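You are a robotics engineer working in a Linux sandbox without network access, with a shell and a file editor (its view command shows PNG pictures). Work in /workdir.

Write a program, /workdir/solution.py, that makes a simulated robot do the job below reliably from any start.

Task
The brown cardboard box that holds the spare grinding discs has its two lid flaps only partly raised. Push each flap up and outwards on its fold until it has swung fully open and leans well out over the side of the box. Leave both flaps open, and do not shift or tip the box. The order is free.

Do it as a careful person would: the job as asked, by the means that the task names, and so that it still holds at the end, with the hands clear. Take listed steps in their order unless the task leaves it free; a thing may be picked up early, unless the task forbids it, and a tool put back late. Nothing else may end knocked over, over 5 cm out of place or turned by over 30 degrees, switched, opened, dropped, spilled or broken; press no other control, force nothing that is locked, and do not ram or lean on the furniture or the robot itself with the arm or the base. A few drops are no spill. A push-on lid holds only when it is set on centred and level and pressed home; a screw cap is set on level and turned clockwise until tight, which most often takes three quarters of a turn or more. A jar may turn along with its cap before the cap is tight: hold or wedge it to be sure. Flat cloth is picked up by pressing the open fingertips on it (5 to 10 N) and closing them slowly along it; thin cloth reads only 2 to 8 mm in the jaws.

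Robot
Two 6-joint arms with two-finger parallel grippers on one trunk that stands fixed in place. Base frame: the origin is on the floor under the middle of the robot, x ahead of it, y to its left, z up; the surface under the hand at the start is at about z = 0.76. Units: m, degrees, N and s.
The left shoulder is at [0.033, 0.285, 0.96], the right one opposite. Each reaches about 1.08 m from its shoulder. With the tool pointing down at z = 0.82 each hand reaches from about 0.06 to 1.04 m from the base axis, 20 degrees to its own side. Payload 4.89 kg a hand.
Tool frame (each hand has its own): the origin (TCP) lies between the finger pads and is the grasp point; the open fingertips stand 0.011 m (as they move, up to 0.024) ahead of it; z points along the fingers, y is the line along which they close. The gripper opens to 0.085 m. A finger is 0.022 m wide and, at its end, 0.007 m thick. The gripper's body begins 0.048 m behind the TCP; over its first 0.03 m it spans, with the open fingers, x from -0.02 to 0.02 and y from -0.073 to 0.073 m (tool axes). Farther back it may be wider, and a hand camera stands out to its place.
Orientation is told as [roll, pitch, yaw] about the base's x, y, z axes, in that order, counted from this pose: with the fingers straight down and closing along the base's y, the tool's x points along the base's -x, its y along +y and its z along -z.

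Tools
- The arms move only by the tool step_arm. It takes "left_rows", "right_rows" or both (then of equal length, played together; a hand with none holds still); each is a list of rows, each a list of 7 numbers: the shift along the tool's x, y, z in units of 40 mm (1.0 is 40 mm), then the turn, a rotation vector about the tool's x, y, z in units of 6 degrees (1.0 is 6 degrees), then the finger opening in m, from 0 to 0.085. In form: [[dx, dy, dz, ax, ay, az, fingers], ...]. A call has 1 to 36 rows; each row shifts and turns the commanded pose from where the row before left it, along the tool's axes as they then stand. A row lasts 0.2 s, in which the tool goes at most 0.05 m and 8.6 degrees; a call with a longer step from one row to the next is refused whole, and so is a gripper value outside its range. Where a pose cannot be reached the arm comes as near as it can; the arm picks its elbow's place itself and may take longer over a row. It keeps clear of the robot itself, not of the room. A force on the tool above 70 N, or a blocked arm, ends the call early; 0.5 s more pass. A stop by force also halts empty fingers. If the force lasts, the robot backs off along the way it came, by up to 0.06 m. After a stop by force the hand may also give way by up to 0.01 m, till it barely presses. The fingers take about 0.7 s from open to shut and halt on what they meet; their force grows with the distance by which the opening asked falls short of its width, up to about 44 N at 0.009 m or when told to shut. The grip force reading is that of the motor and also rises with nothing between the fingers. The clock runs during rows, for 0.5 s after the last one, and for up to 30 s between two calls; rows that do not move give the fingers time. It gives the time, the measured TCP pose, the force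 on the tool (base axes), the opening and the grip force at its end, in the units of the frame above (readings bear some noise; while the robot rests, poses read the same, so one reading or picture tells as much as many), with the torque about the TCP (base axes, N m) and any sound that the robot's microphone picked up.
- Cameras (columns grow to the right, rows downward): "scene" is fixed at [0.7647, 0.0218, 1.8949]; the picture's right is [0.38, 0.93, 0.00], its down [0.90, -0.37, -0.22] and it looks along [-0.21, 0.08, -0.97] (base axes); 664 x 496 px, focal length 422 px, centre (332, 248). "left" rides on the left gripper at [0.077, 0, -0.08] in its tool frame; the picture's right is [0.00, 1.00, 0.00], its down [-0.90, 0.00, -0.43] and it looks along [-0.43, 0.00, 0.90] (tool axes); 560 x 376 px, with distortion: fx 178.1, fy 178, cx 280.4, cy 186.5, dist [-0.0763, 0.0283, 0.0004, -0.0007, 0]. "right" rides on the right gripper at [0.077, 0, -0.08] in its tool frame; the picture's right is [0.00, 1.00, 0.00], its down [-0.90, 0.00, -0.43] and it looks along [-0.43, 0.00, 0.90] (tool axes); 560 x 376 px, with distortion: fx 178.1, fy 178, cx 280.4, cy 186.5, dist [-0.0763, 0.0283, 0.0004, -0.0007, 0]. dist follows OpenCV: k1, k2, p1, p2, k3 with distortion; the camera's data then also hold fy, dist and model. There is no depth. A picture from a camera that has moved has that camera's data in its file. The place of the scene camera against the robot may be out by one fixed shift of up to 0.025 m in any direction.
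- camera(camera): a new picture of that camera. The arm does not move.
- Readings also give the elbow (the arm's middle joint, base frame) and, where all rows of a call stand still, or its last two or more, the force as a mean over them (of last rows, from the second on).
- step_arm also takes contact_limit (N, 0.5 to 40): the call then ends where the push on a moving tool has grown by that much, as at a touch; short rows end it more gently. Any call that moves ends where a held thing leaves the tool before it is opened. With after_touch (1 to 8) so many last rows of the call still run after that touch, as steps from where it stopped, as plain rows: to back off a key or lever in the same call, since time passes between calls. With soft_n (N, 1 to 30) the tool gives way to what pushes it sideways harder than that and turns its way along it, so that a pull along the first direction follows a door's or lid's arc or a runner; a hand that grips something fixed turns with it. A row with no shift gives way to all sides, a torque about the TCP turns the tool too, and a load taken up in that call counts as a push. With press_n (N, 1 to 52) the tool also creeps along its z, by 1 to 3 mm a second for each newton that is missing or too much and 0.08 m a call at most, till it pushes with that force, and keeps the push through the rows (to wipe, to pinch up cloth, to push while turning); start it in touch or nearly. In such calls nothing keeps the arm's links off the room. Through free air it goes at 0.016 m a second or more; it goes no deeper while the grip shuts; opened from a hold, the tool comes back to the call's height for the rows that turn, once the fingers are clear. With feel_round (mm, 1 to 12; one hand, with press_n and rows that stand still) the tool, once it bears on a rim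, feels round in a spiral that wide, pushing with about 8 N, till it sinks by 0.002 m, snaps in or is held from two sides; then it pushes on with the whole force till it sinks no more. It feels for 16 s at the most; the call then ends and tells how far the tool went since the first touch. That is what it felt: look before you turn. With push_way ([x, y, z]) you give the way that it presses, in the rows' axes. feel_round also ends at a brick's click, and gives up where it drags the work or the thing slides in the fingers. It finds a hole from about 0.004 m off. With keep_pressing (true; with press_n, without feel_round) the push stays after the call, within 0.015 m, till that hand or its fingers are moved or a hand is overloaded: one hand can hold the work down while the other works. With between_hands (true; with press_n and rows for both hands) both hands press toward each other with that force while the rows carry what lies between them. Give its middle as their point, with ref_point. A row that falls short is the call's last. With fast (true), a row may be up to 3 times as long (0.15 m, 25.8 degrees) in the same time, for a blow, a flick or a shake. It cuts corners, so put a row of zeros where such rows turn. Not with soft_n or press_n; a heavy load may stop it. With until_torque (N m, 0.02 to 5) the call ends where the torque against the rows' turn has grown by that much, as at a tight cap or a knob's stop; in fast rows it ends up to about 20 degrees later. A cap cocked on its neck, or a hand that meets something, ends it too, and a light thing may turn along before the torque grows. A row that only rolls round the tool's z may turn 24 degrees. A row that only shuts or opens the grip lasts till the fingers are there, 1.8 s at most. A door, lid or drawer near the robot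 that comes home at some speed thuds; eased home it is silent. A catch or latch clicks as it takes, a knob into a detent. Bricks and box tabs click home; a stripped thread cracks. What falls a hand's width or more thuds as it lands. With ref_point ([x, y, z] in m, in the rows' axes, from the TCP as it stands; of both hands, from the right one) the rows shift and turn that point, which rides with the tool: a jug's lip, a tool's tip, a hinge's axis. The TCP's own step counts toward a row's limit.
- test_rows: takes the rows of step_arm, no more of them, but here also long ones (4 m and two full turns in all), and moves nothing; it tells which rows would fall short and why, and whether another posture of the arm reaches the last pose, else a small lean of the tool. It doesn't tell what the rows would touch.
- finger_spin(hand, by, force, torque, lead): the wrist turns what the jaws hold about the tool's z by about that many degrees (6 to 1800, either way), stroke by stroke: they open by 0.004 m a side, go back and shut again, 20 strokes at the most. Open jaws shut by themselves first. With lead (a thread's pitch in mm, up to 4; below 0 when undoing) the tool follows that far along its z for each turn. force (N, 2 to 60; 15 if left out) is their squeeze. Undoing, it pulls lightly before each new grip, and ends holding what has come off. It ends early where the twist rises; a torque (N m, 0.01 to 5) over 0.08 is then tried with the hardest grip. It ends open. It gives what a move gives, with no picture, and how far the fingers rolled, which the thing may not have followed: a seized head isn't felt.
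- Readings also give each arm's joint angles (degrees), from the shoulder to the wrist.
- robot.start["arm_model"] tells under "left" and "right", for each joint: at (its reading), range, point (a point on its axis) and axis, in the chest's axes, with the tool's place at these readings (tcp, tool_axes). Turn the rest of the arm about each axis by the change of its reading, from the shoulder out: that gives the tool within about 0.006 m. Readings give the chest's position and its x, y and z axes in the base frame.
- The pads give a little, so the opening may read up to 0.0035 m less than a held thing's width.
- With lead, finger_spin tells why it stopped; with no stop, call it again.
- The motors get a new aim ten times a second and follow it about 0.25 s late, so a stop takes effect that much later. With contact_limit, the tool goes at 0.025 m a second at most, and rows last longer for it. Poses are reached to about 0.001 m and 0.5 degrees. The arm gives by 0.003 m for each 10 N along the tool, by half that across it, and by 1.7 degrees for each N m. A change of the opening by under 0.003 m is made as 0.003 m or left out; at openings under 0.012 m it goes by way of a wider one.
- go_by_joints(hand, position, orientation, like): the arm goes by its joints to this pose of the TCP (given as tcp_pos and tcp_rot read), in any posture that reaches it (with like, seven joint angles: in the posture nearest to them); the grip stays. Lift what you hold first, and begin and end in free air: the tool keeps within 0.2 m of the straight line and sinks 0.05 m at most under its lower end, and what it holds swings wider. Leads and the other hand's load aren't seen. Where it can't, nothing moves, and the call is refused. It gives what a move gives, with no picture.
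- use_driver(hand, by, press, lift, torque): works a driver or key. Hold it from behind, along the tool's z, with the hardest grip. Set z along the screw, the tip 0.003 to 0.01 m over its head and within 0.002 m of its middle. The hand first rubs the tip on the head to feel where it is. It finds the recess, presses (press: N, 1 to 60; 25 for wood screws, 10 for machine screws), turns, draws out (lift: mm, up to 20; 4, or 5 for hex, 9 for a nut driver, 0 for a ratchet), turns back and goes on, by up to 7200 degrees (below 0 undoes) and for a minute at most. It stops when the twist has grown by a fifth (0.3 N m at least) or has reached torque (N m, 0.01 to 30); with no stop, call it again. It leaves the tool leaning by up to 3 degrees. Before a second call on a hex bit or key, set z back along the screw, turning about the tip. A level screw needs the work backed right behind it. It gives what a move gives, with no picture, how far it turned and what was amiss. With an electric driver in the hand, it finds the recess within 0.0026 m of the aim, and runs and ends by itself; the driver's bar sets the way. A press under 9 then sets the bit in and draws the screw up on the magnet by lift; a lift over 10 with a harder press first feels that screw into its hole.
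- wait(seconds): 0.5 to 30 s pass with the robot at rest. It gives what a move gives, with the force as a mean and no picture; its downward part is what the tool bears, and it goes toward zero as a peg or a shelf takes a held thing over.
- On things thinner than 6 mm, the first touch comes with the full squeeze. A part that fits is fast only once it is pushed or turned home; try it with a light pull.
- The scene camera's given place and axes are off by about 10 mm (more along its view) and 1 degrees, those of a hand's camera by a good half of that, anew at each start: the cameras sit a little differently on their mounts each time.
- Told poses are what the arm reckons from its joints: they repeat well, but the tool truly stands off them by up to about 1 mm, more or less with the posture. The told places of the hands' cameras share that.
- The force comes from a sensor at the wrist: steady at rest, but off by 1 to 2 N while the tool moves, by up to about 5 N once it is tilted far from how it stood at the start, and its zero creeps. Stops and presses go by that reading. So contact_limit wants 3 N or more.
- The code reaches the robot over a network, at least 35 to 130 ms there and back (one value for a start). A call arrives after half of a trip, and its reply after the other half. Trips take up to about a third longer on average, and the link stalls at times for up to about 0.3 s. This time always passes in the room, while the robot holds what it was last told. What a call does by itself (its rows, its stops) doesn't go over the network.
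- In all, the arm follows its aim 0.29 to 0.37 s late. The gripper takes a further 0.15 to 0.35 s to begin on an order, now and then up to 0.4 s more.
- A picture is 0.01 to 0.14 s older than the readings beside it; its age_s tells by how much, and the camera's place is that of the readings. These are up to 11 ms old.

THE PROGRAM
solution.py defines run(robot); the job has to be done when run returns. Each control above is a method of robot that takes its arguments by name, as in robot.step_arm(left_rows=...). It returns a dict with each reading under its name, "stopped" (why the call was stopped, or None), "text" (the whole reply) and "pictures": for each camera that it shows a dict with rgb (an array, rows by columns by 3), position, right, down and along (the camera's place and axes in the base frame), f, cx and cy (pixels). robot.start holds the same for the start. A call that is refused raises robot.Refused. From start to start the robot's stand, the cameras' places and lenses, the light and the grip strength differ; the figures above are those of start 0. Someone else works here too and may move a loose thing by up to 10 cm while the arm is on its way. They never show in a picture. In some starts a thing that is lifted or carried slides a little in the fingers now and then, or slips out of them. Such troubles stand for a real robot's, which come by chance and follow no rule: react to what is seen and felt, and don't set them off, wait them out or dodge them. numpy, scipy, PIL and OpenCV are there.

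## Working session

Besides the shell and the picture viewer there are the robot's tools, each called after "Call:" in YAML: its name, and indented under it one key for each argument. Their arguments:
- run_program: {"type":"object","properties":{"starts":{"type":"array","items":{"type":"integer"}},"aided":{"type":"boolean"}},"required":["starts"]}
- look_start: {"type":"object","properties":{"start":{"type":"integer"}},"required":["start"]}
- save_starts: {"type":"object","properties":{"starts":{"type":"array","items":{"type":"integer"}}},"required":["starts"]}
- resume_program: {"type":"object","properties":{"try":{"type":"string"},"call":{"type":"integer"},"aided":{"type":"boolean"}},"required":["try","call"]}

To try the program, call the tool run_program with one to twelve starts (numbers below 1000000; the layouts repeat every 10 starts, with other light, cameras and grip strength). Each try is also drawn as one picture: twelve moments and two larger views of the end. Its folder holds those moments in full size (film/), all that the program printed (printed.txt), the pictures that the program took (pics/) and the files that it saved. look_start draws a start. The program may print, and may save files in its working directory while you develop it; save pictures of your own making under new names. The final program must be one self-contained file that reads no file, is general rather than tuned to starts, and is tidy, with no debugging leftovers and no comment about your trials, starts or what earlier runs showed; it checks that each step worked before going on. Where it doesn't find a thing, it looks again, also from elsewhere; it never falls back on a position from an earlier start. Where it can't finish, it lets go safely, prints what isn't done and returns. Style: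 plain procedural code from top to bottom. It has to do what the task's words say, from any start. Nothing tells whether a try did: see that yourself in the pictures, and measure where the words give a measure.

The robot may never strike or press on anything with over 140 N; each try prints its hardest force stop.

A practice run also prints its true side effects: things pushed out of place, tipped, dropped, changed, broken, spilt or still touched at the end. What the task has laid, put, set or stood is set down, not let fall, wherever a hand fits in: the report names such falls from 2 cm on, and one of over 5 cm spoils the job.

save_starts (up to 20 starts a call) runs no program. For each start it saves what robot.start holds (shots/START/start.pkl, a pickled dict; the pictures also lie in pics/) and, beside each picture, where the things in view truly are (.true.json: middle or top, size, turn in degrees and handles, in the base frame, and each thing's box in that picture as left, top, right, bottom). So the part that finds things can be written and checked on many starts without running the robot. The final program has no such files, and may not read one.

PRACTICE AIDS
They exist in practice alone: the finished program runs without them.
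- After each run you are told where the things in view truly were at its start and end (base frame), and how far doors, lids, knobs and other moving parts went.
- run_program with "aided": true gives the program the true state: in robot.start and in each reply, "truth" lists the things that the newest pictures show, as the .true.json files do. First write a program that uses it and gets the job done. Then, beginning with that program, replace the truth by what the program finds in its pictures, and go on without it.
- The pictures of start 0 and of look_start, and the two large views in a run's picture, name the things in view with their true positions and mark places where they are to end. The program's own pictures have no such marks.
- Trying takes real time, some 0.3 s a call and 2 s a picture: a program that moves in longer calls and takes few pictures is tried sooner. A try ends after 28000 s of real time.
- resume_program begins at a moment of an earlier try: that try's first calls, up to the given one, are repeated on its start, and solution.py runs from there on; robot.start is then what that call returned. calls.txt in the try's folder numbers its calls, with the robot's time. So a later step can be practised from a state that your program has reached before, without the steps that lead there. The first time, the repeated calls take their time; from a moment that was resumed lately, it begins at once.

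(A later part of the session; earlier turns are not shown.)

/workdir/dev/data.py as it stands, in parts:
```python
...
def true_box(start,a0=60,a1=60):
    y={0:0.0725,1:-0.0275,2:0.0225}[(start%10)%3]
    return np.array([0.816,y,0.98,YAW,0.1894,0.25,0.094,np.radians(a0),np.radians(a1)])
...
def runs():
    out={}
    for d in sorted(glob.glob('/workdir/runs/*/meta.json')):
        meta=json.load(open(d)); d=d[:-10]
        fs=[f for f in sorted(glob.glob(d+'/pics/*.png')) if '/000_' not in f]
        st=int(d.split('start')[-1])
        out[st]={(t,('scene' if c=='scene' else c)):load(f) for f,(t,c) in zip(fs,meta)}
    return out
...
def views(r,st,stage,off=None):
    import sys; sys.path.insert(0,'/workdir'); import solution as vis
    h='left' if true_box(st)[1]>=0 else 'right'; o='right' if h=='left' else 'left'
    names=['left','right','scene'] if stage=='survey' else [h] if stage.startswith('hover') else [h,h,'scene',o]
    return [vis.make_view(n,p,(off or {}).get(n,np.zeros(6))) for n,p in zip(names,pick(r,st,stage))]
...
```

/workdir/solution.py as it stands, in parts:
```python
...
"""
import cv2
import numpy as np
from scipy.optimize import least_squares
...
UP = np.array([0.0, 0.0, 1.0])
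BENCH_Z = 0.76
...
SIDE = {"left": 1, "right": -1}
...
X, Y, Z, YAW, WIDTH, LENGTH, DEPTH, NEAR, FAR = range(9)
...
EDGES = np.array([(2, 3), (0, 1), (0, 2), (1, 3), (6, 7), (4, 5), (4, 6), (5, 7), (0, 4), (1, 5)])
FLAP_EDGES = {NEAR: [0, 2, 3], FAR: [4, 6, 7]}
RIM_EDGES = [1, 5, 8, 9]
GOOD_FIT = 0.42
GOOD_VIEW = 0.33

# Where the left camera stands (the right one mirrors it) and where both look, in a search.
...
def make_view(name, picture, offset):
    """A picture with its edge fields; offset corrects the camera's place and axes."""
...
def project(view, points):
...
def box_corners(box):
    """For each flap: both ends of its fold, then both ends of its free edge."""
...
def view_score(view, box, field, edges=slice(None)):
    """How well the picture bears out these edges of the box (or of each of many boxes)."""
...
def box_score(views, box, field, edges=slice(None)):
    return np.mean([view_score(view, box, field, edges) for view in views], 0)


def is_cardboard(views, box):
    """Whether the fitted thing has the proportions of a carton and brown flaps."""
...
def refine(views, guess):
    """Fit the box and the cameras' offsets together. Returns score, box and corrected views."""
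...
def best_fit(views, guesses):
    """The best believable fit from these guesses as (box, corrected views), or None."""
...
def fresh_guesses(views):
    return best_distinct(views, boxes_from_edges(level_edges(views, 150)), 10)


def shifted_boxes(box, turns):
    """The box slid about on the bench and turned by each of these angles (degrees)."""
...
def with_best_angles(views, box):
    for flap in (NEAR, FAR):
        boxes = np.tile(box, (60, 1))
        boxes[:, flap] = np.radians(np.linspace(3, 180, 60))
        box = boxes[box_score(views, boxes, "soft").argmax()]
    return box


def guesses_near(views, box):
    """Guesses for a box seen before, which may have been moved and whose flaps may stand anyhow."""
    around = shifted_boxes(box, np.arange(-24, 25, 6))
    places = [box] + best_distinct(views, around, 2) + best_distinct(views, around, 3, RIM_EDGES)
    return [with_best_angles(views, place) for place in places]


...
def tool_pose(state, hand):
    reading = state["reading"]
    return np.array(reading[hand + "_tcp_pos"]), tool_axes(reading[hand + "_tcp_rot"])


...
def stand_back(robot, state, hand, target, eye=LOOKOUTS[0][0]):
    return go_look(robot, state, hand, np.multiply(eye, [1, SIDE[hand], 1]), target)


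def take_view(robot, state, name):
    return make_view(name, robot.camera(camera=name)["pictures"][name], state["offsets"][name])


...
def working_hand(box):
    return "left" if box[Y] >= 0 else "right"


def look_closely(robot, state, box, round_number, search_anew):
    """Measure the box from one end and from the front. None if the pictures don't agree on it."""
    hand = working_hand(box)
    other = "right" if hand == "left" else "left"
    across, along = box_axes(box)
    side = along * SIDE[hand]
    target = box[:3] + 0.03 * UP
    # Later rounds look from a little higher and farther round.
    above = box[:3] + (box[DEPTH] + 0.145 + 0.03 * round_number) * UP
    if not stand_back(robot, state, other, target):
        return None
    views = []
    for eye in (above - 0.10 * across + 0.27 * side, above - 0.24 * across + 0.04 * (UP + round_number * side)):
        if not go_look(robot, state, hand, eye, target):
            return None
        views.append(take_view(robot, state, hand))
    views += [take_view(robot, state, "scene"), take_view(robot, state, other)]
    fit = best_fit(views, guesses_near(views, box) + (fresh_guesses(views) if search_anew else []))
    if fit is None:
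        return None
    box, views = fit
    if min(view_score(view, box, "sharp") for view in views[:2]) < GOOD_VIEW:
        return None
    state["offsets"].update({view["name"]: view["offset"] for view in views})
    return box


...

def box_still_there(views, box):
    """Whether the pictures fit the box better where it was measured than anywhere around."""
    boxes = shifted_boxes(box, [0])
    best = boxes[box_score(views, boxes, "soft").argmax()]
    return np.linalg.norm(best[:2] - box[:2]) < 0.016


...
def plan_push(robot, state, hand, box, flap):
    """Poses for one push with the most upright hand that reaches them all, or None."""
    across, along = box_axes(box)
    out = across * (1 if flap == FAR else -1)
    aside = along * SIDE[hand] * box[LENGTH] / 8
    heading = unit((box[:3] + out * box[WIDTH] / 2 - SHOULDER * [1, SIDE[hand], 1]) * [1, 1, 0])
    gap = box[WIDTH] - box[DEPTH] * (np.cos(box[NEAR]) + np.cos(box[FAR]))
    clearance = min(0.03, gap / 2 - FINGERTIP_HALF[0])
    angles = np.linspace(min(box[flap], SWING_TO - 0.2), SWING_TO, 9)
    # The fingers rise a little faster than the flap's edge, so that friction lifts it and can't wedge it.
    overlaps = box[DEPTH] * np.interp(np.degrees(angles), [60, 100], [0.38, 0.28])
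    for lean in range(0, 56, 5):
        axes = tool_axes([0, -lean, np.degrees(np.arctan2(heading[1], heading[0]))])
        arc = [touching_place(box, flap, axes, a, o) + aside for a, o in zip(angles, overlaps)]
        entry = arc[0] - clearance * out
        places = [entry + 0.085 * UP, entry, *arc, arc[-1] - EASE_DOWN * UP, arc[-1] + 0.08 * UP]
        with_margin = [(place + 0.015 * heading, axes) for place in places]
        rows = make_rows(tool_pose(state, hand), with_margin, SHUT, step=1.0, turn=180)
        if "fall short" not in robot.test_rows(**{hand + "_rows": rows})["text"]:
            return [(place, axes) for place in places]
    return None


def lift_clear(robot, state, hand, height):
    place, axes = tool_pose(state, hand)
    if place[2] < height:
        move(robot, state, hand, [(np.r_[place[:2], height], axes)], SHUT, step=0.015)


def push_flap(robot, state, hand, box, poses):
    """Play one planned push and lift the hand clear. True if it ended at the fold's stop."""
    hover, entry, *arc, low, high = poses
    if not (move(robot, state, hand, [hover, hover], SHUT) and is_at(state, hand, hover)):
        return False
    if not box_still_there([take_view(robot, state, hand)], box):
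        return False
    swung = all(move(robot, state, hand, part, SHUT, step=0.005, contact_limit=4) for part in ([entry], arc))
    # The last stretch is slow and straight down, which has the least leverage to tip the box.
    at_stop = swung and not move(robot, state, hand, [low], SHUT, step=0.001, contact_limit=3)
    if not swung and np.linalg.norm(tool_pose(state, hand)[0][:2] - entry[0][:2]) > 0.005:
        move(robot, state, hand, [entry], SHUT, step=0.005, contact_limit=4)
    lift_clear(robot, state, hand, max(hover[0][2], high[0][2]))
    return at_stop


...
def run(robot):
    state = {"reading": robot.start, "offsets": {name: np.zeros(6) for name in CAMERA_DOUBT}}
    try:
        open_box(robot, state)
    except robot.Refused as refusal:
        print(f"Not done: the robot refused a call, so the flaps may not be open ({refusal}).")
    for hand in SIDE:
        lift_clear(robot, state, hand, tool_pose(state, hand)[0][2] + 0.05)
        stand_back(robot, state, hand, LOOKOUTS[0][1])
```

```bash
cd /workdir; python3 - <<'EOF'
s=open('solution.py').read()
s=s.replace('''    for flap in (NEAR, FAR):
        boxes = np.tile(box, (60, 1))
        boxes[:, flap] = np.radians(np.linspace(3, 180, 60))
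        box = boxes[box_score(views, boxes, "soft").argmax()]
    return box''','''    """The box with each flap at the angle that suits it best, short of lying on the rim."""
    angles = np.radians(np.arange(24, 181, 3))
    for flap in (NEAR, FAR, NEAR):
        boxes = np.tile(box, (len(angles), 1))
        boxes[:, flap] = angles
        box = boxes[box_score(views, boxes, "soft", FLAP_EDGES[flap]).argmax()]
    return box''')
s=s.replace("FLAP_EDGES = {NEAR: [0, 2, 3], FAR: [4, 6, 7]}","FLAP_EDGES = {NEAR: [0, 0, 2, 3], FAR: [4, 4, 6, 7]}  # The long free edge counts twice.")
open('solution.py','w').write(s)
EOF
cd dev; python3 t6.py & python3 t4.py > t4.out; wait; cat t4.out
```

```text
0 best: maxerr 0.026 min [0.52 0.5  0.5  1.   0.46]
[[ 5.    0.    0.04  0.49  0.42  0.5   1.    0.44]
 [10.    0.    0.04  0.47  0.36  0.52  1.    0.48]
 [ 4.    0.    0.09  0.47  0.43  0.44  0.    0.36]
 [ 1.    0.    0.06  0.45  0.54  0.37  1.    0.35]
 [ 3.    0.    0.05  0.45  0.45  0.32  1.    0.43]
 [18.    0.    0.04  0.45  0.43  0.31  1.    0.42]]
1 best: maxerr 0.007 min [0.51 0.48 0.48 1.   0.44]
[[ 4.    1.    0.04  0.44  0.41  0.24  1.    0.44]
 [ 7.    1.    0.04  0.42  0.46  0.37  1.    0.34]
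 [14.    1.    0.04  0.4   0.35  0.4   1.    0.4 ]
 [ 1.    1.    0.04  0.4   0.4   0.33  1.    0.33]
 [ 3.    1.    0.04  0.39  0.38  0.27  1.    0.37]
 [14.    1.    0.04  0.39  0.33  0.38  1.    0.43]]
2 best: maxerr 0.006 min [0.52 0.45 0.47 1.   0.54]
[[10.    2.    0.19  0.47  0.36  0.48  1.    0.48]
 [10.    2.    0.19  0.46  0.34  0.48  1.    0.48]
 [14.    2.    0.08  0.44  0.16  0.37  1.    0.56]
 [ 4.    2.    0.05  0.42  0.09  0.42  1.    0.56]
 [ 5.    2.    0.04  0.42  0.16  0.26  1.    0.54]
 [ 2.    2.    0.05  0.41  0.28  0.33  0.    0.49]]
3 best: maxerr 0.007 min [0.52 0.41 0.49 1.   0.52]
[[ 4.    3.    0.35  0.45  0.43  0.43  1.    0.3 ]
 [ 2.    3.    0.08  0.44  0.24  0.33  1.    0.56]
 [ 5.    3.    0.35  0.43  0.43  0.41  1.    0.3 ]
 [10.    3.    0.08  0.42  0.12  0.38  1.    0.55]
 [ 1.    3.    0.04  0.41  0.07  0.4   1.    0.55]
 [ 1.    3.    0.09  0.39  0.15  0.33  1.    0.54]]
1 survey 5.1s   -3.1   -1.8   -0.3    0.3    8.3    0.2    3.8    0.9    1.2 0.55 [0.53 0.54 0.59]
     s0 14.1s   -4.8    2.3   -5.6    0.1    6.4    0.3    6.5    0.9    1.6 0.55 [0.54 0.53 0.59 0.54] moved: 3 hover off 0 near 0.52 far 0.28
     s1 3.7s    0.6   -2.1   -4.1   -0.1   -1.6    1.1    3.4   -1.5    2.2 0.57 [0.58 0.59 0.54 0.56] moved: 0 hover off 0 near 0.54 far 0.29
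     s2 4.4s    1.7   -1.6   -4.8   -0.0   -0.4    1.6    1.9   -0.1    1.0 0.54 [0.55 0.56 0.52 0.54] moved: 2 
2 survey 3.3s   -3.3    2.7   -5.7    0.3    5.3   -0.7    5.0    0.4    1.8 0.52 [0.50 0.52 0.53]
     s0 10.0s   -3.1   -0.0   -2.7   -0.1    2.6   -1.5    1.0   -0.3    2.6 0.52 [0.53 0.51 0.53 0.49] moved: 1 hover off 0 near 0.55 far 0.27
     s1 4.6s    1.0   -1.3   -5.1    0.2   -3.8   -1.9    2.8   -1.0    2.1 0.55 [0.48 0.57 0.59 0.54] moved: 1 hover off 0 near 0.45 far 0.21
     s2 4.3s   -0.5   -1.2   -5.3    0.5   -7.4   -0.9    2.5   -0.7    0.7 0.55 [0.56 0.56 0.58 0.52] moved: 0 
10 survey 4.3s   -0.9    6.0    0.6   -0.4    5.6    2.2    2.2    0.2    2.3 0.57 [0.58 0.54 0.59]
     s0 10.9s   -0.8   -0.4    1.8   -0.6    3.2    1.9    0.7    0.5    2.7 0.56 [0.53 0.56 0.59 0.56] moved: 2 hover off 0 near 0.52 far 0.25
     s1 3.3s    2.7   -2.5   -0.7   -0.5   -2.4    0.2    3.7   -0.3    2.2 0.54 [0.49 0.56 0.56 0.53] moved: 0 hover off 0 near 0.48 far 0.24
     s2 3.7s    1.2   -1.3   -1.8    0.0   -3.5    2.5    3.7   -0.2    0.4 0.55 [0.55 0.58 0.58 0.51] moved: 0 
14 survey 3.5s    1.0    0.6   -2.1    0.3    5.0   -1.0    1.4    0.2    1.5 0.56 [0.55 0.54 0.59]
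     s0 31.0s   -2.5    1.6   -4.0    0.1    4.3   -1.8    3.2    0.5    2.0 0.55 [0.57 0.49 0.59 0.56] moved: 7 hover off 0 near 0.52 far 0.28
     s1 3.5s    1.8   -0.4   -5.7    0.2   -2.8   -1.9    2.8   -1.6    2.1 0.58 [0.59 0.60 0.57 0.57] moved: 1 hover off 0 near 0.58 far 0.28
     s2 9.1s    0.4   -0.1   -5.6    0.2   -6.4   -1.6    2.0   -0.8   -1.6 0.56 [0.54 0.60 0.56 0.54] moved: 0 
17 survey 5.3s   13.2    1.3   -4.1    0.6    6.8    2.4    3.6    1.2    2.4 0.54 [0.54 0.54 0.55]
     s0 9.9s   -2.7   -0.4    2.6    0.0   -0.8   -1.5    0.5    0.2    2.7 0.53 [0.54 0.53 0.49 0.56] moved: 1 hover off 0 near 0.49 far 0.27
     s1 8.8s    2.2   -0.4    0.9    0.1   -7.2   -2.4    3.4    0.2    2.6 0.54 [0.55 0.58 0.48 0.55] moved: 0 hover off 0 near 0.59 far 0.26
     s2 13.8s    2.6   -0.1    4.0    0.4   -2.9   -2.7   -1.8    2.4   -0.9 0.55 [0.53 0.56 0.54 0.56] moved: 6 
18 survey 3.3s    1.3   -4.4   -5.3    0.1    8.5    1.8    4.2   -2.5    2.0 0.54 [0.52 0.53 0.57]
     s0 10.9s   -1.5   -1.1   -2.7   -0.2    8.8    1.1    4.1   -0.7    1.7 0.54 [0.55 0.50 0.58 0.51] moved: 3 hover off 0 near 0.50 far 0.27
     s1 3.1s    3.0   -1.7   -1.5    0.1   -1.2    1.0    2.5   -0.4    1.4 0.52 [0.51 0.56 0.48 0.54] moved: 0 hover off 0 near 0.48 far 0.21
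     s2 13.7s    0.9   -0.2   -3.5    0.0   -4.4    1.5    2.6   -0.3    0.2 0.54 [0.54 0.59 0.50 0.53] moved: 0 
3 survey 4.0s    0.8    1.6  -12.5    0.1   12.3    2.0    9.9    0.9    1.8 0.53 [0.53 0.52 0.56]
     s0 28.1s   -3.5   -2.7   -6.5   -0.2    7.3   -1.7    5.2   -0.8    1.0 0.52 [0.50 0.51 0.56 0.51] moved: 3 hover off 0 near 0.43 far 0.25
     s1 2.5s    2.1   -3.2   -5.0    0.0   -3.5   -2.4    2.7    0.2    1.3 0.52 [0.48 0.56 0.48 0.54] moved: 1 hover off 0 near 0.52 far 0.22
     s2 2.5s   -1.1   -2.3   -7.0    0.0   -7.8   -2.2    2.1    0.4   -0.3 0.53 [0.49 0.55 0.51 0.57] moved: 0 
4 survey 4.9s   -9.6   -0.1   -1.8    0.5   -5.4   -0.1   13.3   14.5    0.9 0.53 [0.54 0.54 0.50]
     s0 12.3s   -1.2    1.1   -2.7    0.6    3.5    1.2    5.6    4.6    1.5 0.51 [0.57 0.54 0.38 0.57] moved: 2 hover off 0 near 0.52 far 0.26
     s1 3.4s    2.0   -1.0   -1.7    0.2   -1.2    1.3    3.0   -0.1    2.4 0.57 [0.57 0.60 0.56 0.56] moved: 0 hover off 0 near 0.54 far 0.26
     s2 4.3s   -0.2    0.2   -3.0    0.2   -4.0    1.8    2.7   -0.5   -0.2 0.57 [0.58 0.59 0.57 0.53] moved: 0 
5 survey 4.2s   -6.5   -4.1   -1.9   -0.1    3.1   -2.2    2.6    0.9    2.1 0.54 [0.52 0.54 0.57]
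     s0 9.6s   -3.4   -1.6   -1.3   -0.4    3.4   -1.1    1.0    0.1    1.6 0.54 [0.53 0.51 0.56 0.54] moved: 1 hover off 0 near 0.53 far 0.28
     s1 2.5s    0.0   -3.6   -2.8   -0.0   -2.9   -1.7    2.0   -0.1    1.6 0.52 [0.51 0.53 0.50 0.54] moved: 0 hover off 0 near 0.49 far 0.22
     s2 4.1s   -1.2   -2.2   -6.7   -0.0   -6.1    1.2    2.1   -0.4    0.5 0.52 [0.51 0.54 0.53 0.50] moved: 1 
7 survey 4.7s    1.7    3.1   -0.7    0.4    6.4    1.5   -1.2   -0.5    0.4 0.55 [0.51 0.54 0.59]
     s0 15.3s   -0.5    2.0   -2.7    0.4    3.5    0.9    1.6    1.2    2.2 0.53 [0.52 0.54 0.56 0.51] moved: 1 hover off 0 near 0.54 far 0.22
     s1 1.6s    1.9    0.7   -3.8    0.2   -3.4    0.8    2.5   -0.3    2.6 0.55 [0.52 0.59 0.54 0.53] moved: 0 hover off 0 near 0.55 far 0.25
     s2 1.6s    1.3    1.0   -4.4    0.1   -6.7    0.1    2.9   -0.2   -1.1 0.56 [0.57 0.59 0.55 0.54] moved: 0 
```

```bash
cd /workdir; python3 - <<'EOF'
s=open('solution.py').read()
def rep(a,b):
    global s
    assert s.count(a)==1,a
    s=s.replace(a,b)
rep('''GOOD_FIT = 0.42
GOOD_VIEW = 0.33
''','''# The least edge support (at most 0.6) for the whole fit, in each close view and for each flap.
GOOD_FIT, GOOD_VIEW, GOOD_FLAP = 0.42, 0.35, 0.30
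''')
rep('''    if min(view_score(view, box, "sharp") for view in views[:2]) < GOOD_VIEW:
        return None
''','''    if any(view_score(view, box, "sharp") < GOOD_VIEW for view in views[:2]):
        return None
    if any(box_score(views, box, "sharp", edges) < GOOD_FLAP for edges in FLAP_EDGES.values()):
        return None
''')
rep('''def box_still_there(views, box):
    """Whether the pictures fit the box better where it was measured than anywhere around."""
    boxes = shifted_boxes(box, [0])
    best = boxes[box_score(views, boxes, "soft").argmax()]
    return np.linalg.norm(best[:2] - box[:2]) < 0.016
''','''def box_still_there(view, box):
    """Whether the picture fits the box as well where it was measured as anywhere around."""
    boxes = shifted_boxes(box, [0])
    scores = view_score(view, boxes, "soft")
    here = np.linalg.norm(boxes[:, :2] - box[:2], axis=1) < 0.012
    return scores[here].max() > scores.max() - 0.04
''')
rep("box_still_there([take_view(robot, state, hand)], box)","box_still_there(take_view(robot, state, hand), box)")
rep('''    aside = along * SIDE[hand] * box[LENGTH] / 8
''','')
rep('''    for lean in range(0, 56, 5):
        axes =''','''    for share, lean in itertools.product((0.12, 0.3), range(0, 56, 5)):
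        aside = along * SIDE[hand] * share * box[LENGTH]
        axes =''')
rep("import cv2\n","import itertools\n\nimport cv2\n")
rep("lift_clear(robot, state, hand, tool_pose(state, hand)[0][2] + 0.05)","lift_clear(robot, state, hand, BENCH_Z + 0.4)")
rep('''def look_closely(robot, state, box, round_number, search_anew):''','''def other_hand(hand):
    return "right" if hand == "left" else "left"


def look_closely(robot, state, box, round_number, search_anew):''')
rep('''    hand = working_hand(box)
    other = "right" if hand == "left" else "left"
    across''','''    hand = working_hand(box)
    other = other_hand(hand)
    across''')
rep('''        other = "right" if hand == "left" else "left"
        if not stand_back(robot, state, other, box''','''        if not stand_back(robot, state, other_hand(hand), box''')
open('solution.py','w').write(s)
EOF
cd dev; cat > t7.py <<'EOF'
import sys; sys.path.insert(0,'/workdir')
from data import *
from solution import *
R=runs()
for st in R:
    out=[]
    for stage in ('survey','s0'):
        V=views(R[st],st,stage); T=true_box(st); W=[]
        for v in V:
            c=box_corners(T); c=np.vstack([c,c[[0,1,4,5]]-0.22*UP]); m=np.zeros(v['rgb'].shape[:2],np.uint8)
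            cv2.fillConvexPoly(m,cv2.convexHull(project(v,c).astype(np.int32)),255); m=cv2.dilate(m,np.ones((25,25)))
            im=cv2.inpaint(v['rgb'],m,3,cv2.INPAINT_TELEA); a=cv2.GaussianBlur(m,(0,0),3)[...,None]/255.
            im=(im*(1-a)+cv2.GaussianBlur(im,(0,0),8)*a).astype(np.uint8)
            W.append(make_view(v['name'],dict(v,rgb=im),np.zeros(6)))
        fits=[refine(W,g) for g in fresh_guesses(W)]
        out.append('%s %.2f / carton-like %.2f'%(stage,max(f[0] for f in fits),max([0]+[f[0] for f in fits if is_cardboard(f[2],f[1])])))
    print(st,out)
black=[make_view(v['name'],dict(v,rgb=v['rgb']*0),np.zeros(6)) for v in V]
print(best_fit(black,fresh_guesses(black)),best_fit(black,guesses_near(black,T)))
EOF
python3 t7.py
```

```text
1 ['survey 0.38 / carton-like 0.38', 's0 0.29 / carton-like 0.29']
2 ['survey 0.37 / carton-like 0.34', 's0 0.24 / carton-like 0.24']
10 ['survey 0.37 / carton-like 0.37', 's0 0.26 / carton-like 0.26']
14 ['survey 0.37 / carton-like 0.31', 's0 0.26 / carton-like 0.26']
17 ['survey 0.38 / carton-like 0.38', 's0 0.35 / carton-like 0.35']
18 ['survey 0.30 / carton-like 0.30', 's0 0.23 / carton-like 0.19']
3 ['survey 0.35 / carton-like 0.34', 's0 0.26 / carton-like 0.26']
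4 ['survey 0.36 / carton-like 0.36', 's0 0.32 / carton-like 0.32']
5 ['survey 0.37 / carton-like 0.37', 's0 0.26 / carton-like 0.26']
7 ['survey 0.44 / carton-like 0.44', 's0 0.31 / carton-like 0.31']
None None
```

```bash
cd /workdir; python3 - <<'EOF'
s=open('solution.py').read()
def rep(a,b):
    global s
    assert s.count(a)==1,a
    s=s.replace(a,b)
rep('''    # Later rounds look from a little higher and farther round.
    above = box[:3] + (box[DEPTH] + 0.145 + 0.03 * round_number) * UP
''','''    # The hand stays well above the bench's clutter; later rounds look from higher and farther round.
    top = max(box[Z] + box[DEPTH], BENCH_Z + 0.3)
    above = np.r_[box[:2], top + 0.145 + 0.03 * round_number]
''')
open('solution.py','w').write(s)
EOF
cp solution.py dev/v1.py
```

```text
(no output)
```

Call:
run_program:
  starts: [100,101,102]

```text
start 100: the program ran to its end; ended at 81 s after 47 calls; force stops 0; side effects: none; picture: runs/006_start100/film.png
truly, at the start (base frame, m): front box flap middle [0.744, 0.081, 1.02], turned to 60.0 degrees (shut 0.0, open 150.0); back box flap middle [0.888, 0.064, 1.02], turned to 60.0 degrees (shut 0.0, open 150.0); bench grinder switch middle [0.441, -0.076, 0.888], turned to 0.0 degrees (shut 0.0, open 60.0); grinding wheel middle [0.39, -0.24, 0.868], turned to 0.0 degrees (shut 0.0, open 360.0); bench grinder middle [0.494, -0.217, 0.862], turned -90.0 degrees; left tool rest middle [0.337, -0.243, 0.834], turned to 0.0 degrees (shut 0.0, open 20.0); wire wheel middle [0.39, -0.352, 0.868], turned to 0.0 degrees (shut 0.0, open 360.0); left tool rest wing nut middle [0.337, -0.219, 0.826], turned to 0.0 degrees (shut 0.0, open 180.0); spindle lock button middle [0.439, 0.071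, 0.844], slid to -0.0 (shut 0.0, open 0.003)
truly, at the end (base frame, m): front box flap middle [0.682, 0.088, 1.002], turned to 150.0 degrees (shut 0.0, open 150.0); back box flap middle [0.95, 0.057, 1.002], turned to 150.0 degrees (shut 0.0, open 150.0)
truly, parts that move: front box flap turns from 0 (shut) to 150 (open) degrees: 60 at the start, 60 to 150 on the way, 150 at the end; back box flap turns from 0 (shut) to 150 (open) degrees: 60 at the start, 59.8 to 150 on the way, 150 at the end; bench grinder switch turns from 0 (shut) to 60 (open) degrees: 0 at the start, 0 to 0 on the way, 0 at the end; grinding wheel turns from 0 (shut) to 360 (open) degrees: 0 at the start, 0 to 0 on the way, 0 at the end; left tool rest turns from 0 (shut) to 20 (open) degrees: 0 at the start, 0 to 0 on the way, 0 at the end; wire wheel turns from 0 (shut) to 360 (open) degrees: 0 at the start, 0 to 0 on the way, 0 at the end; left tool rest wing nut turns from 0 (shut) to 180 (open) degrees: 0 at the start, 0 to 0 on the way, 0 at the end; spindle lock button slides from 0 (shut) to 3 (open) mm: -0 at the start, -0 to -0 on the way, -0 at the end
Done: the front flap stands at 150 degrees from shut.
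Done: the back flap stands at 150 degrees from shut.
The box stands 3 mm from where it was first measured.

start 101: the program ran to its end; ended at 132 s after 89 calls; force stops 0; side effects: none; picture: runs/006_start101/film.png
truly, at the start (base frame, m): front box flap middle [0.744, -0.019, 1.02], turned to 60.0 degrees (shut 0.0, open 150.0); back box flap middle [0.888, -0.036, 1.02], turned to 60.0 degrees (shut 0.0, open 150.0); bench grinder switch middle [0.441, -0.176, 0.888], turned to 0.0 degrees (shut 0.0, open 60.0)
truly, at the end (base frame, m): front box flap middle [0.681, -0.012, 1.002], turned to 150.0 degrees (shut 0.0, open 150.0); back box flap middle [0.95, -0.043, 1.002], turned to 150.0 degrees (shut 0.0, open 150.0)
truly, parts that move: front box flap turns from 0 (shut) to 150 (open) degrees: 60 at the start, 60 to 150 on the way, 150 at the end; back box flap turns from 0 (shut) to 150 (open) degrees: 60 at the start, 59.9 to 150 on the way, 150 at the end; bench grinder switch turns from 0 (shut) to 60 (open) degrees: 0 at the start, 0 to 0 on the way, 0 at the end; spindle lock button slides from 0 (shut) to 3 (open) mm: -0 at the start, -0 to -0 on the way, -0 at the end; drill chuck turns from 0 (shut) to 360 (open) degrees: 0 at the start, 0 to 0 on the way, 0 at the end; grinding disc turns from 0 (shut) to 360 (open) degrees: -0 at the start, -0 to -0 on the way, -0 at the end; drill torque collar turns from 0 (shut) to 120 (open) degrees: 0 at the start, 0 to 0 on the way, 0 at the end; angle grinder switch slides from 0 (shut) to 9 (open) mm: -0 at the start, -0 to -0 on the way, -0 at the end
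Done: the front flap stands at 149 degrees from shut.
Done: the back flap stands at 150 degrees from shut.
The box stands 3 mm from where it was first measured.

start 102: the program ran to its end; ended at 83 s after 49 calls; force stops 0; side effects: none; picture: runs/006_start102/film.png
truly, at the start (base frame, m): front box flap middle [0.744, 0.031, 1.02], turned to 60.0 degrees (shut 0.0, open 150.0); back box flap middle [0.888, 0.014, 1.02], turned to 60.0 degrees (shut 0.0, open 150.0); bench grinder switch middle [0.441, -0.126, 0.888], turned to 0.0 degrees (shut 0.0, open 60.0); grinding wheel middle [0.39, -0.29, 0.868], turned to 0.0 degrees (shut 0.0, open 360.0); bench grinder middle [0.494, -0.267, 0.862], turned -90.0 degrees; wire wheel middle [0.39, -0.403, 0.868], turned to 0.0 degrees (shut 0.0, open 360.0); spindle lock button middle [0.439, 0.021, 0.844], slid to -0.0 (shut 0.0, open 0.003); left tool rest middle [0.337, -0.293, 0.834], turned to 0.0 degrees (shut 0.0, open 20.0); left tool rest wing nut middle [0.337, -0.269, 0.826], turned to 0.0 degrees (shut 0.0, open 180.0); drill direction switch middle [0.445, 0.232, 0.809], slid to 0.0 (shut 0.0, open 0.005)
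truly, at the end (base frame, m): front box flap middle [0.682, 0.038, 1.002], turned to 150.0 degrees (shut 0.0, open 150.0); back box flap middle [0.95, 0.007, 1.002], turned to 150.0 degrees (shut 0.0, open 150.0)
truly, parts that move: front box flap turns from 0 (shut) to 150 (open) degrees: 60 at the start, 60 to 150 on the way, 150 at the end; back box flap turns from 0 (shut) to 150 (open) degrees: 60 at the start, 59.8 to 150 on the way, 150 at the end; bench grinder switch turns from 0 (shut) to 60 (open) degrees: 0 at the start, 0 to 0 on the way, 0 at the end; grinding wheel turns from 0 (shut) to 360 (open) degrees: 0 at the start, 0 to 0 on the way, 0 at the end; wire wheel turns from 0 (shut) to 360 (open) degrees: 0 at the start, 0 to 0 on the way, 0 at the end; spindle lock button slides from 0 (shut) to 3 (open) mm: -0 at the start, -0 to -0 on the way, -0 at the end; left tool rest turns from 0 (shut) to 20 (open) degrees: 0 at the start, 0 to 0 on the way, 0 at the end; left tool rest wing nut turns from 0 (shut) to 180 (open) degrees: 0 at the start, 0 to 0 on the way, 0 at the end
Done: the front flap stands at 150 degrees from shut.
Done: the back flap stands at 152 degrees from shut.
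The box stands 2 mm from where it was first measured.
```

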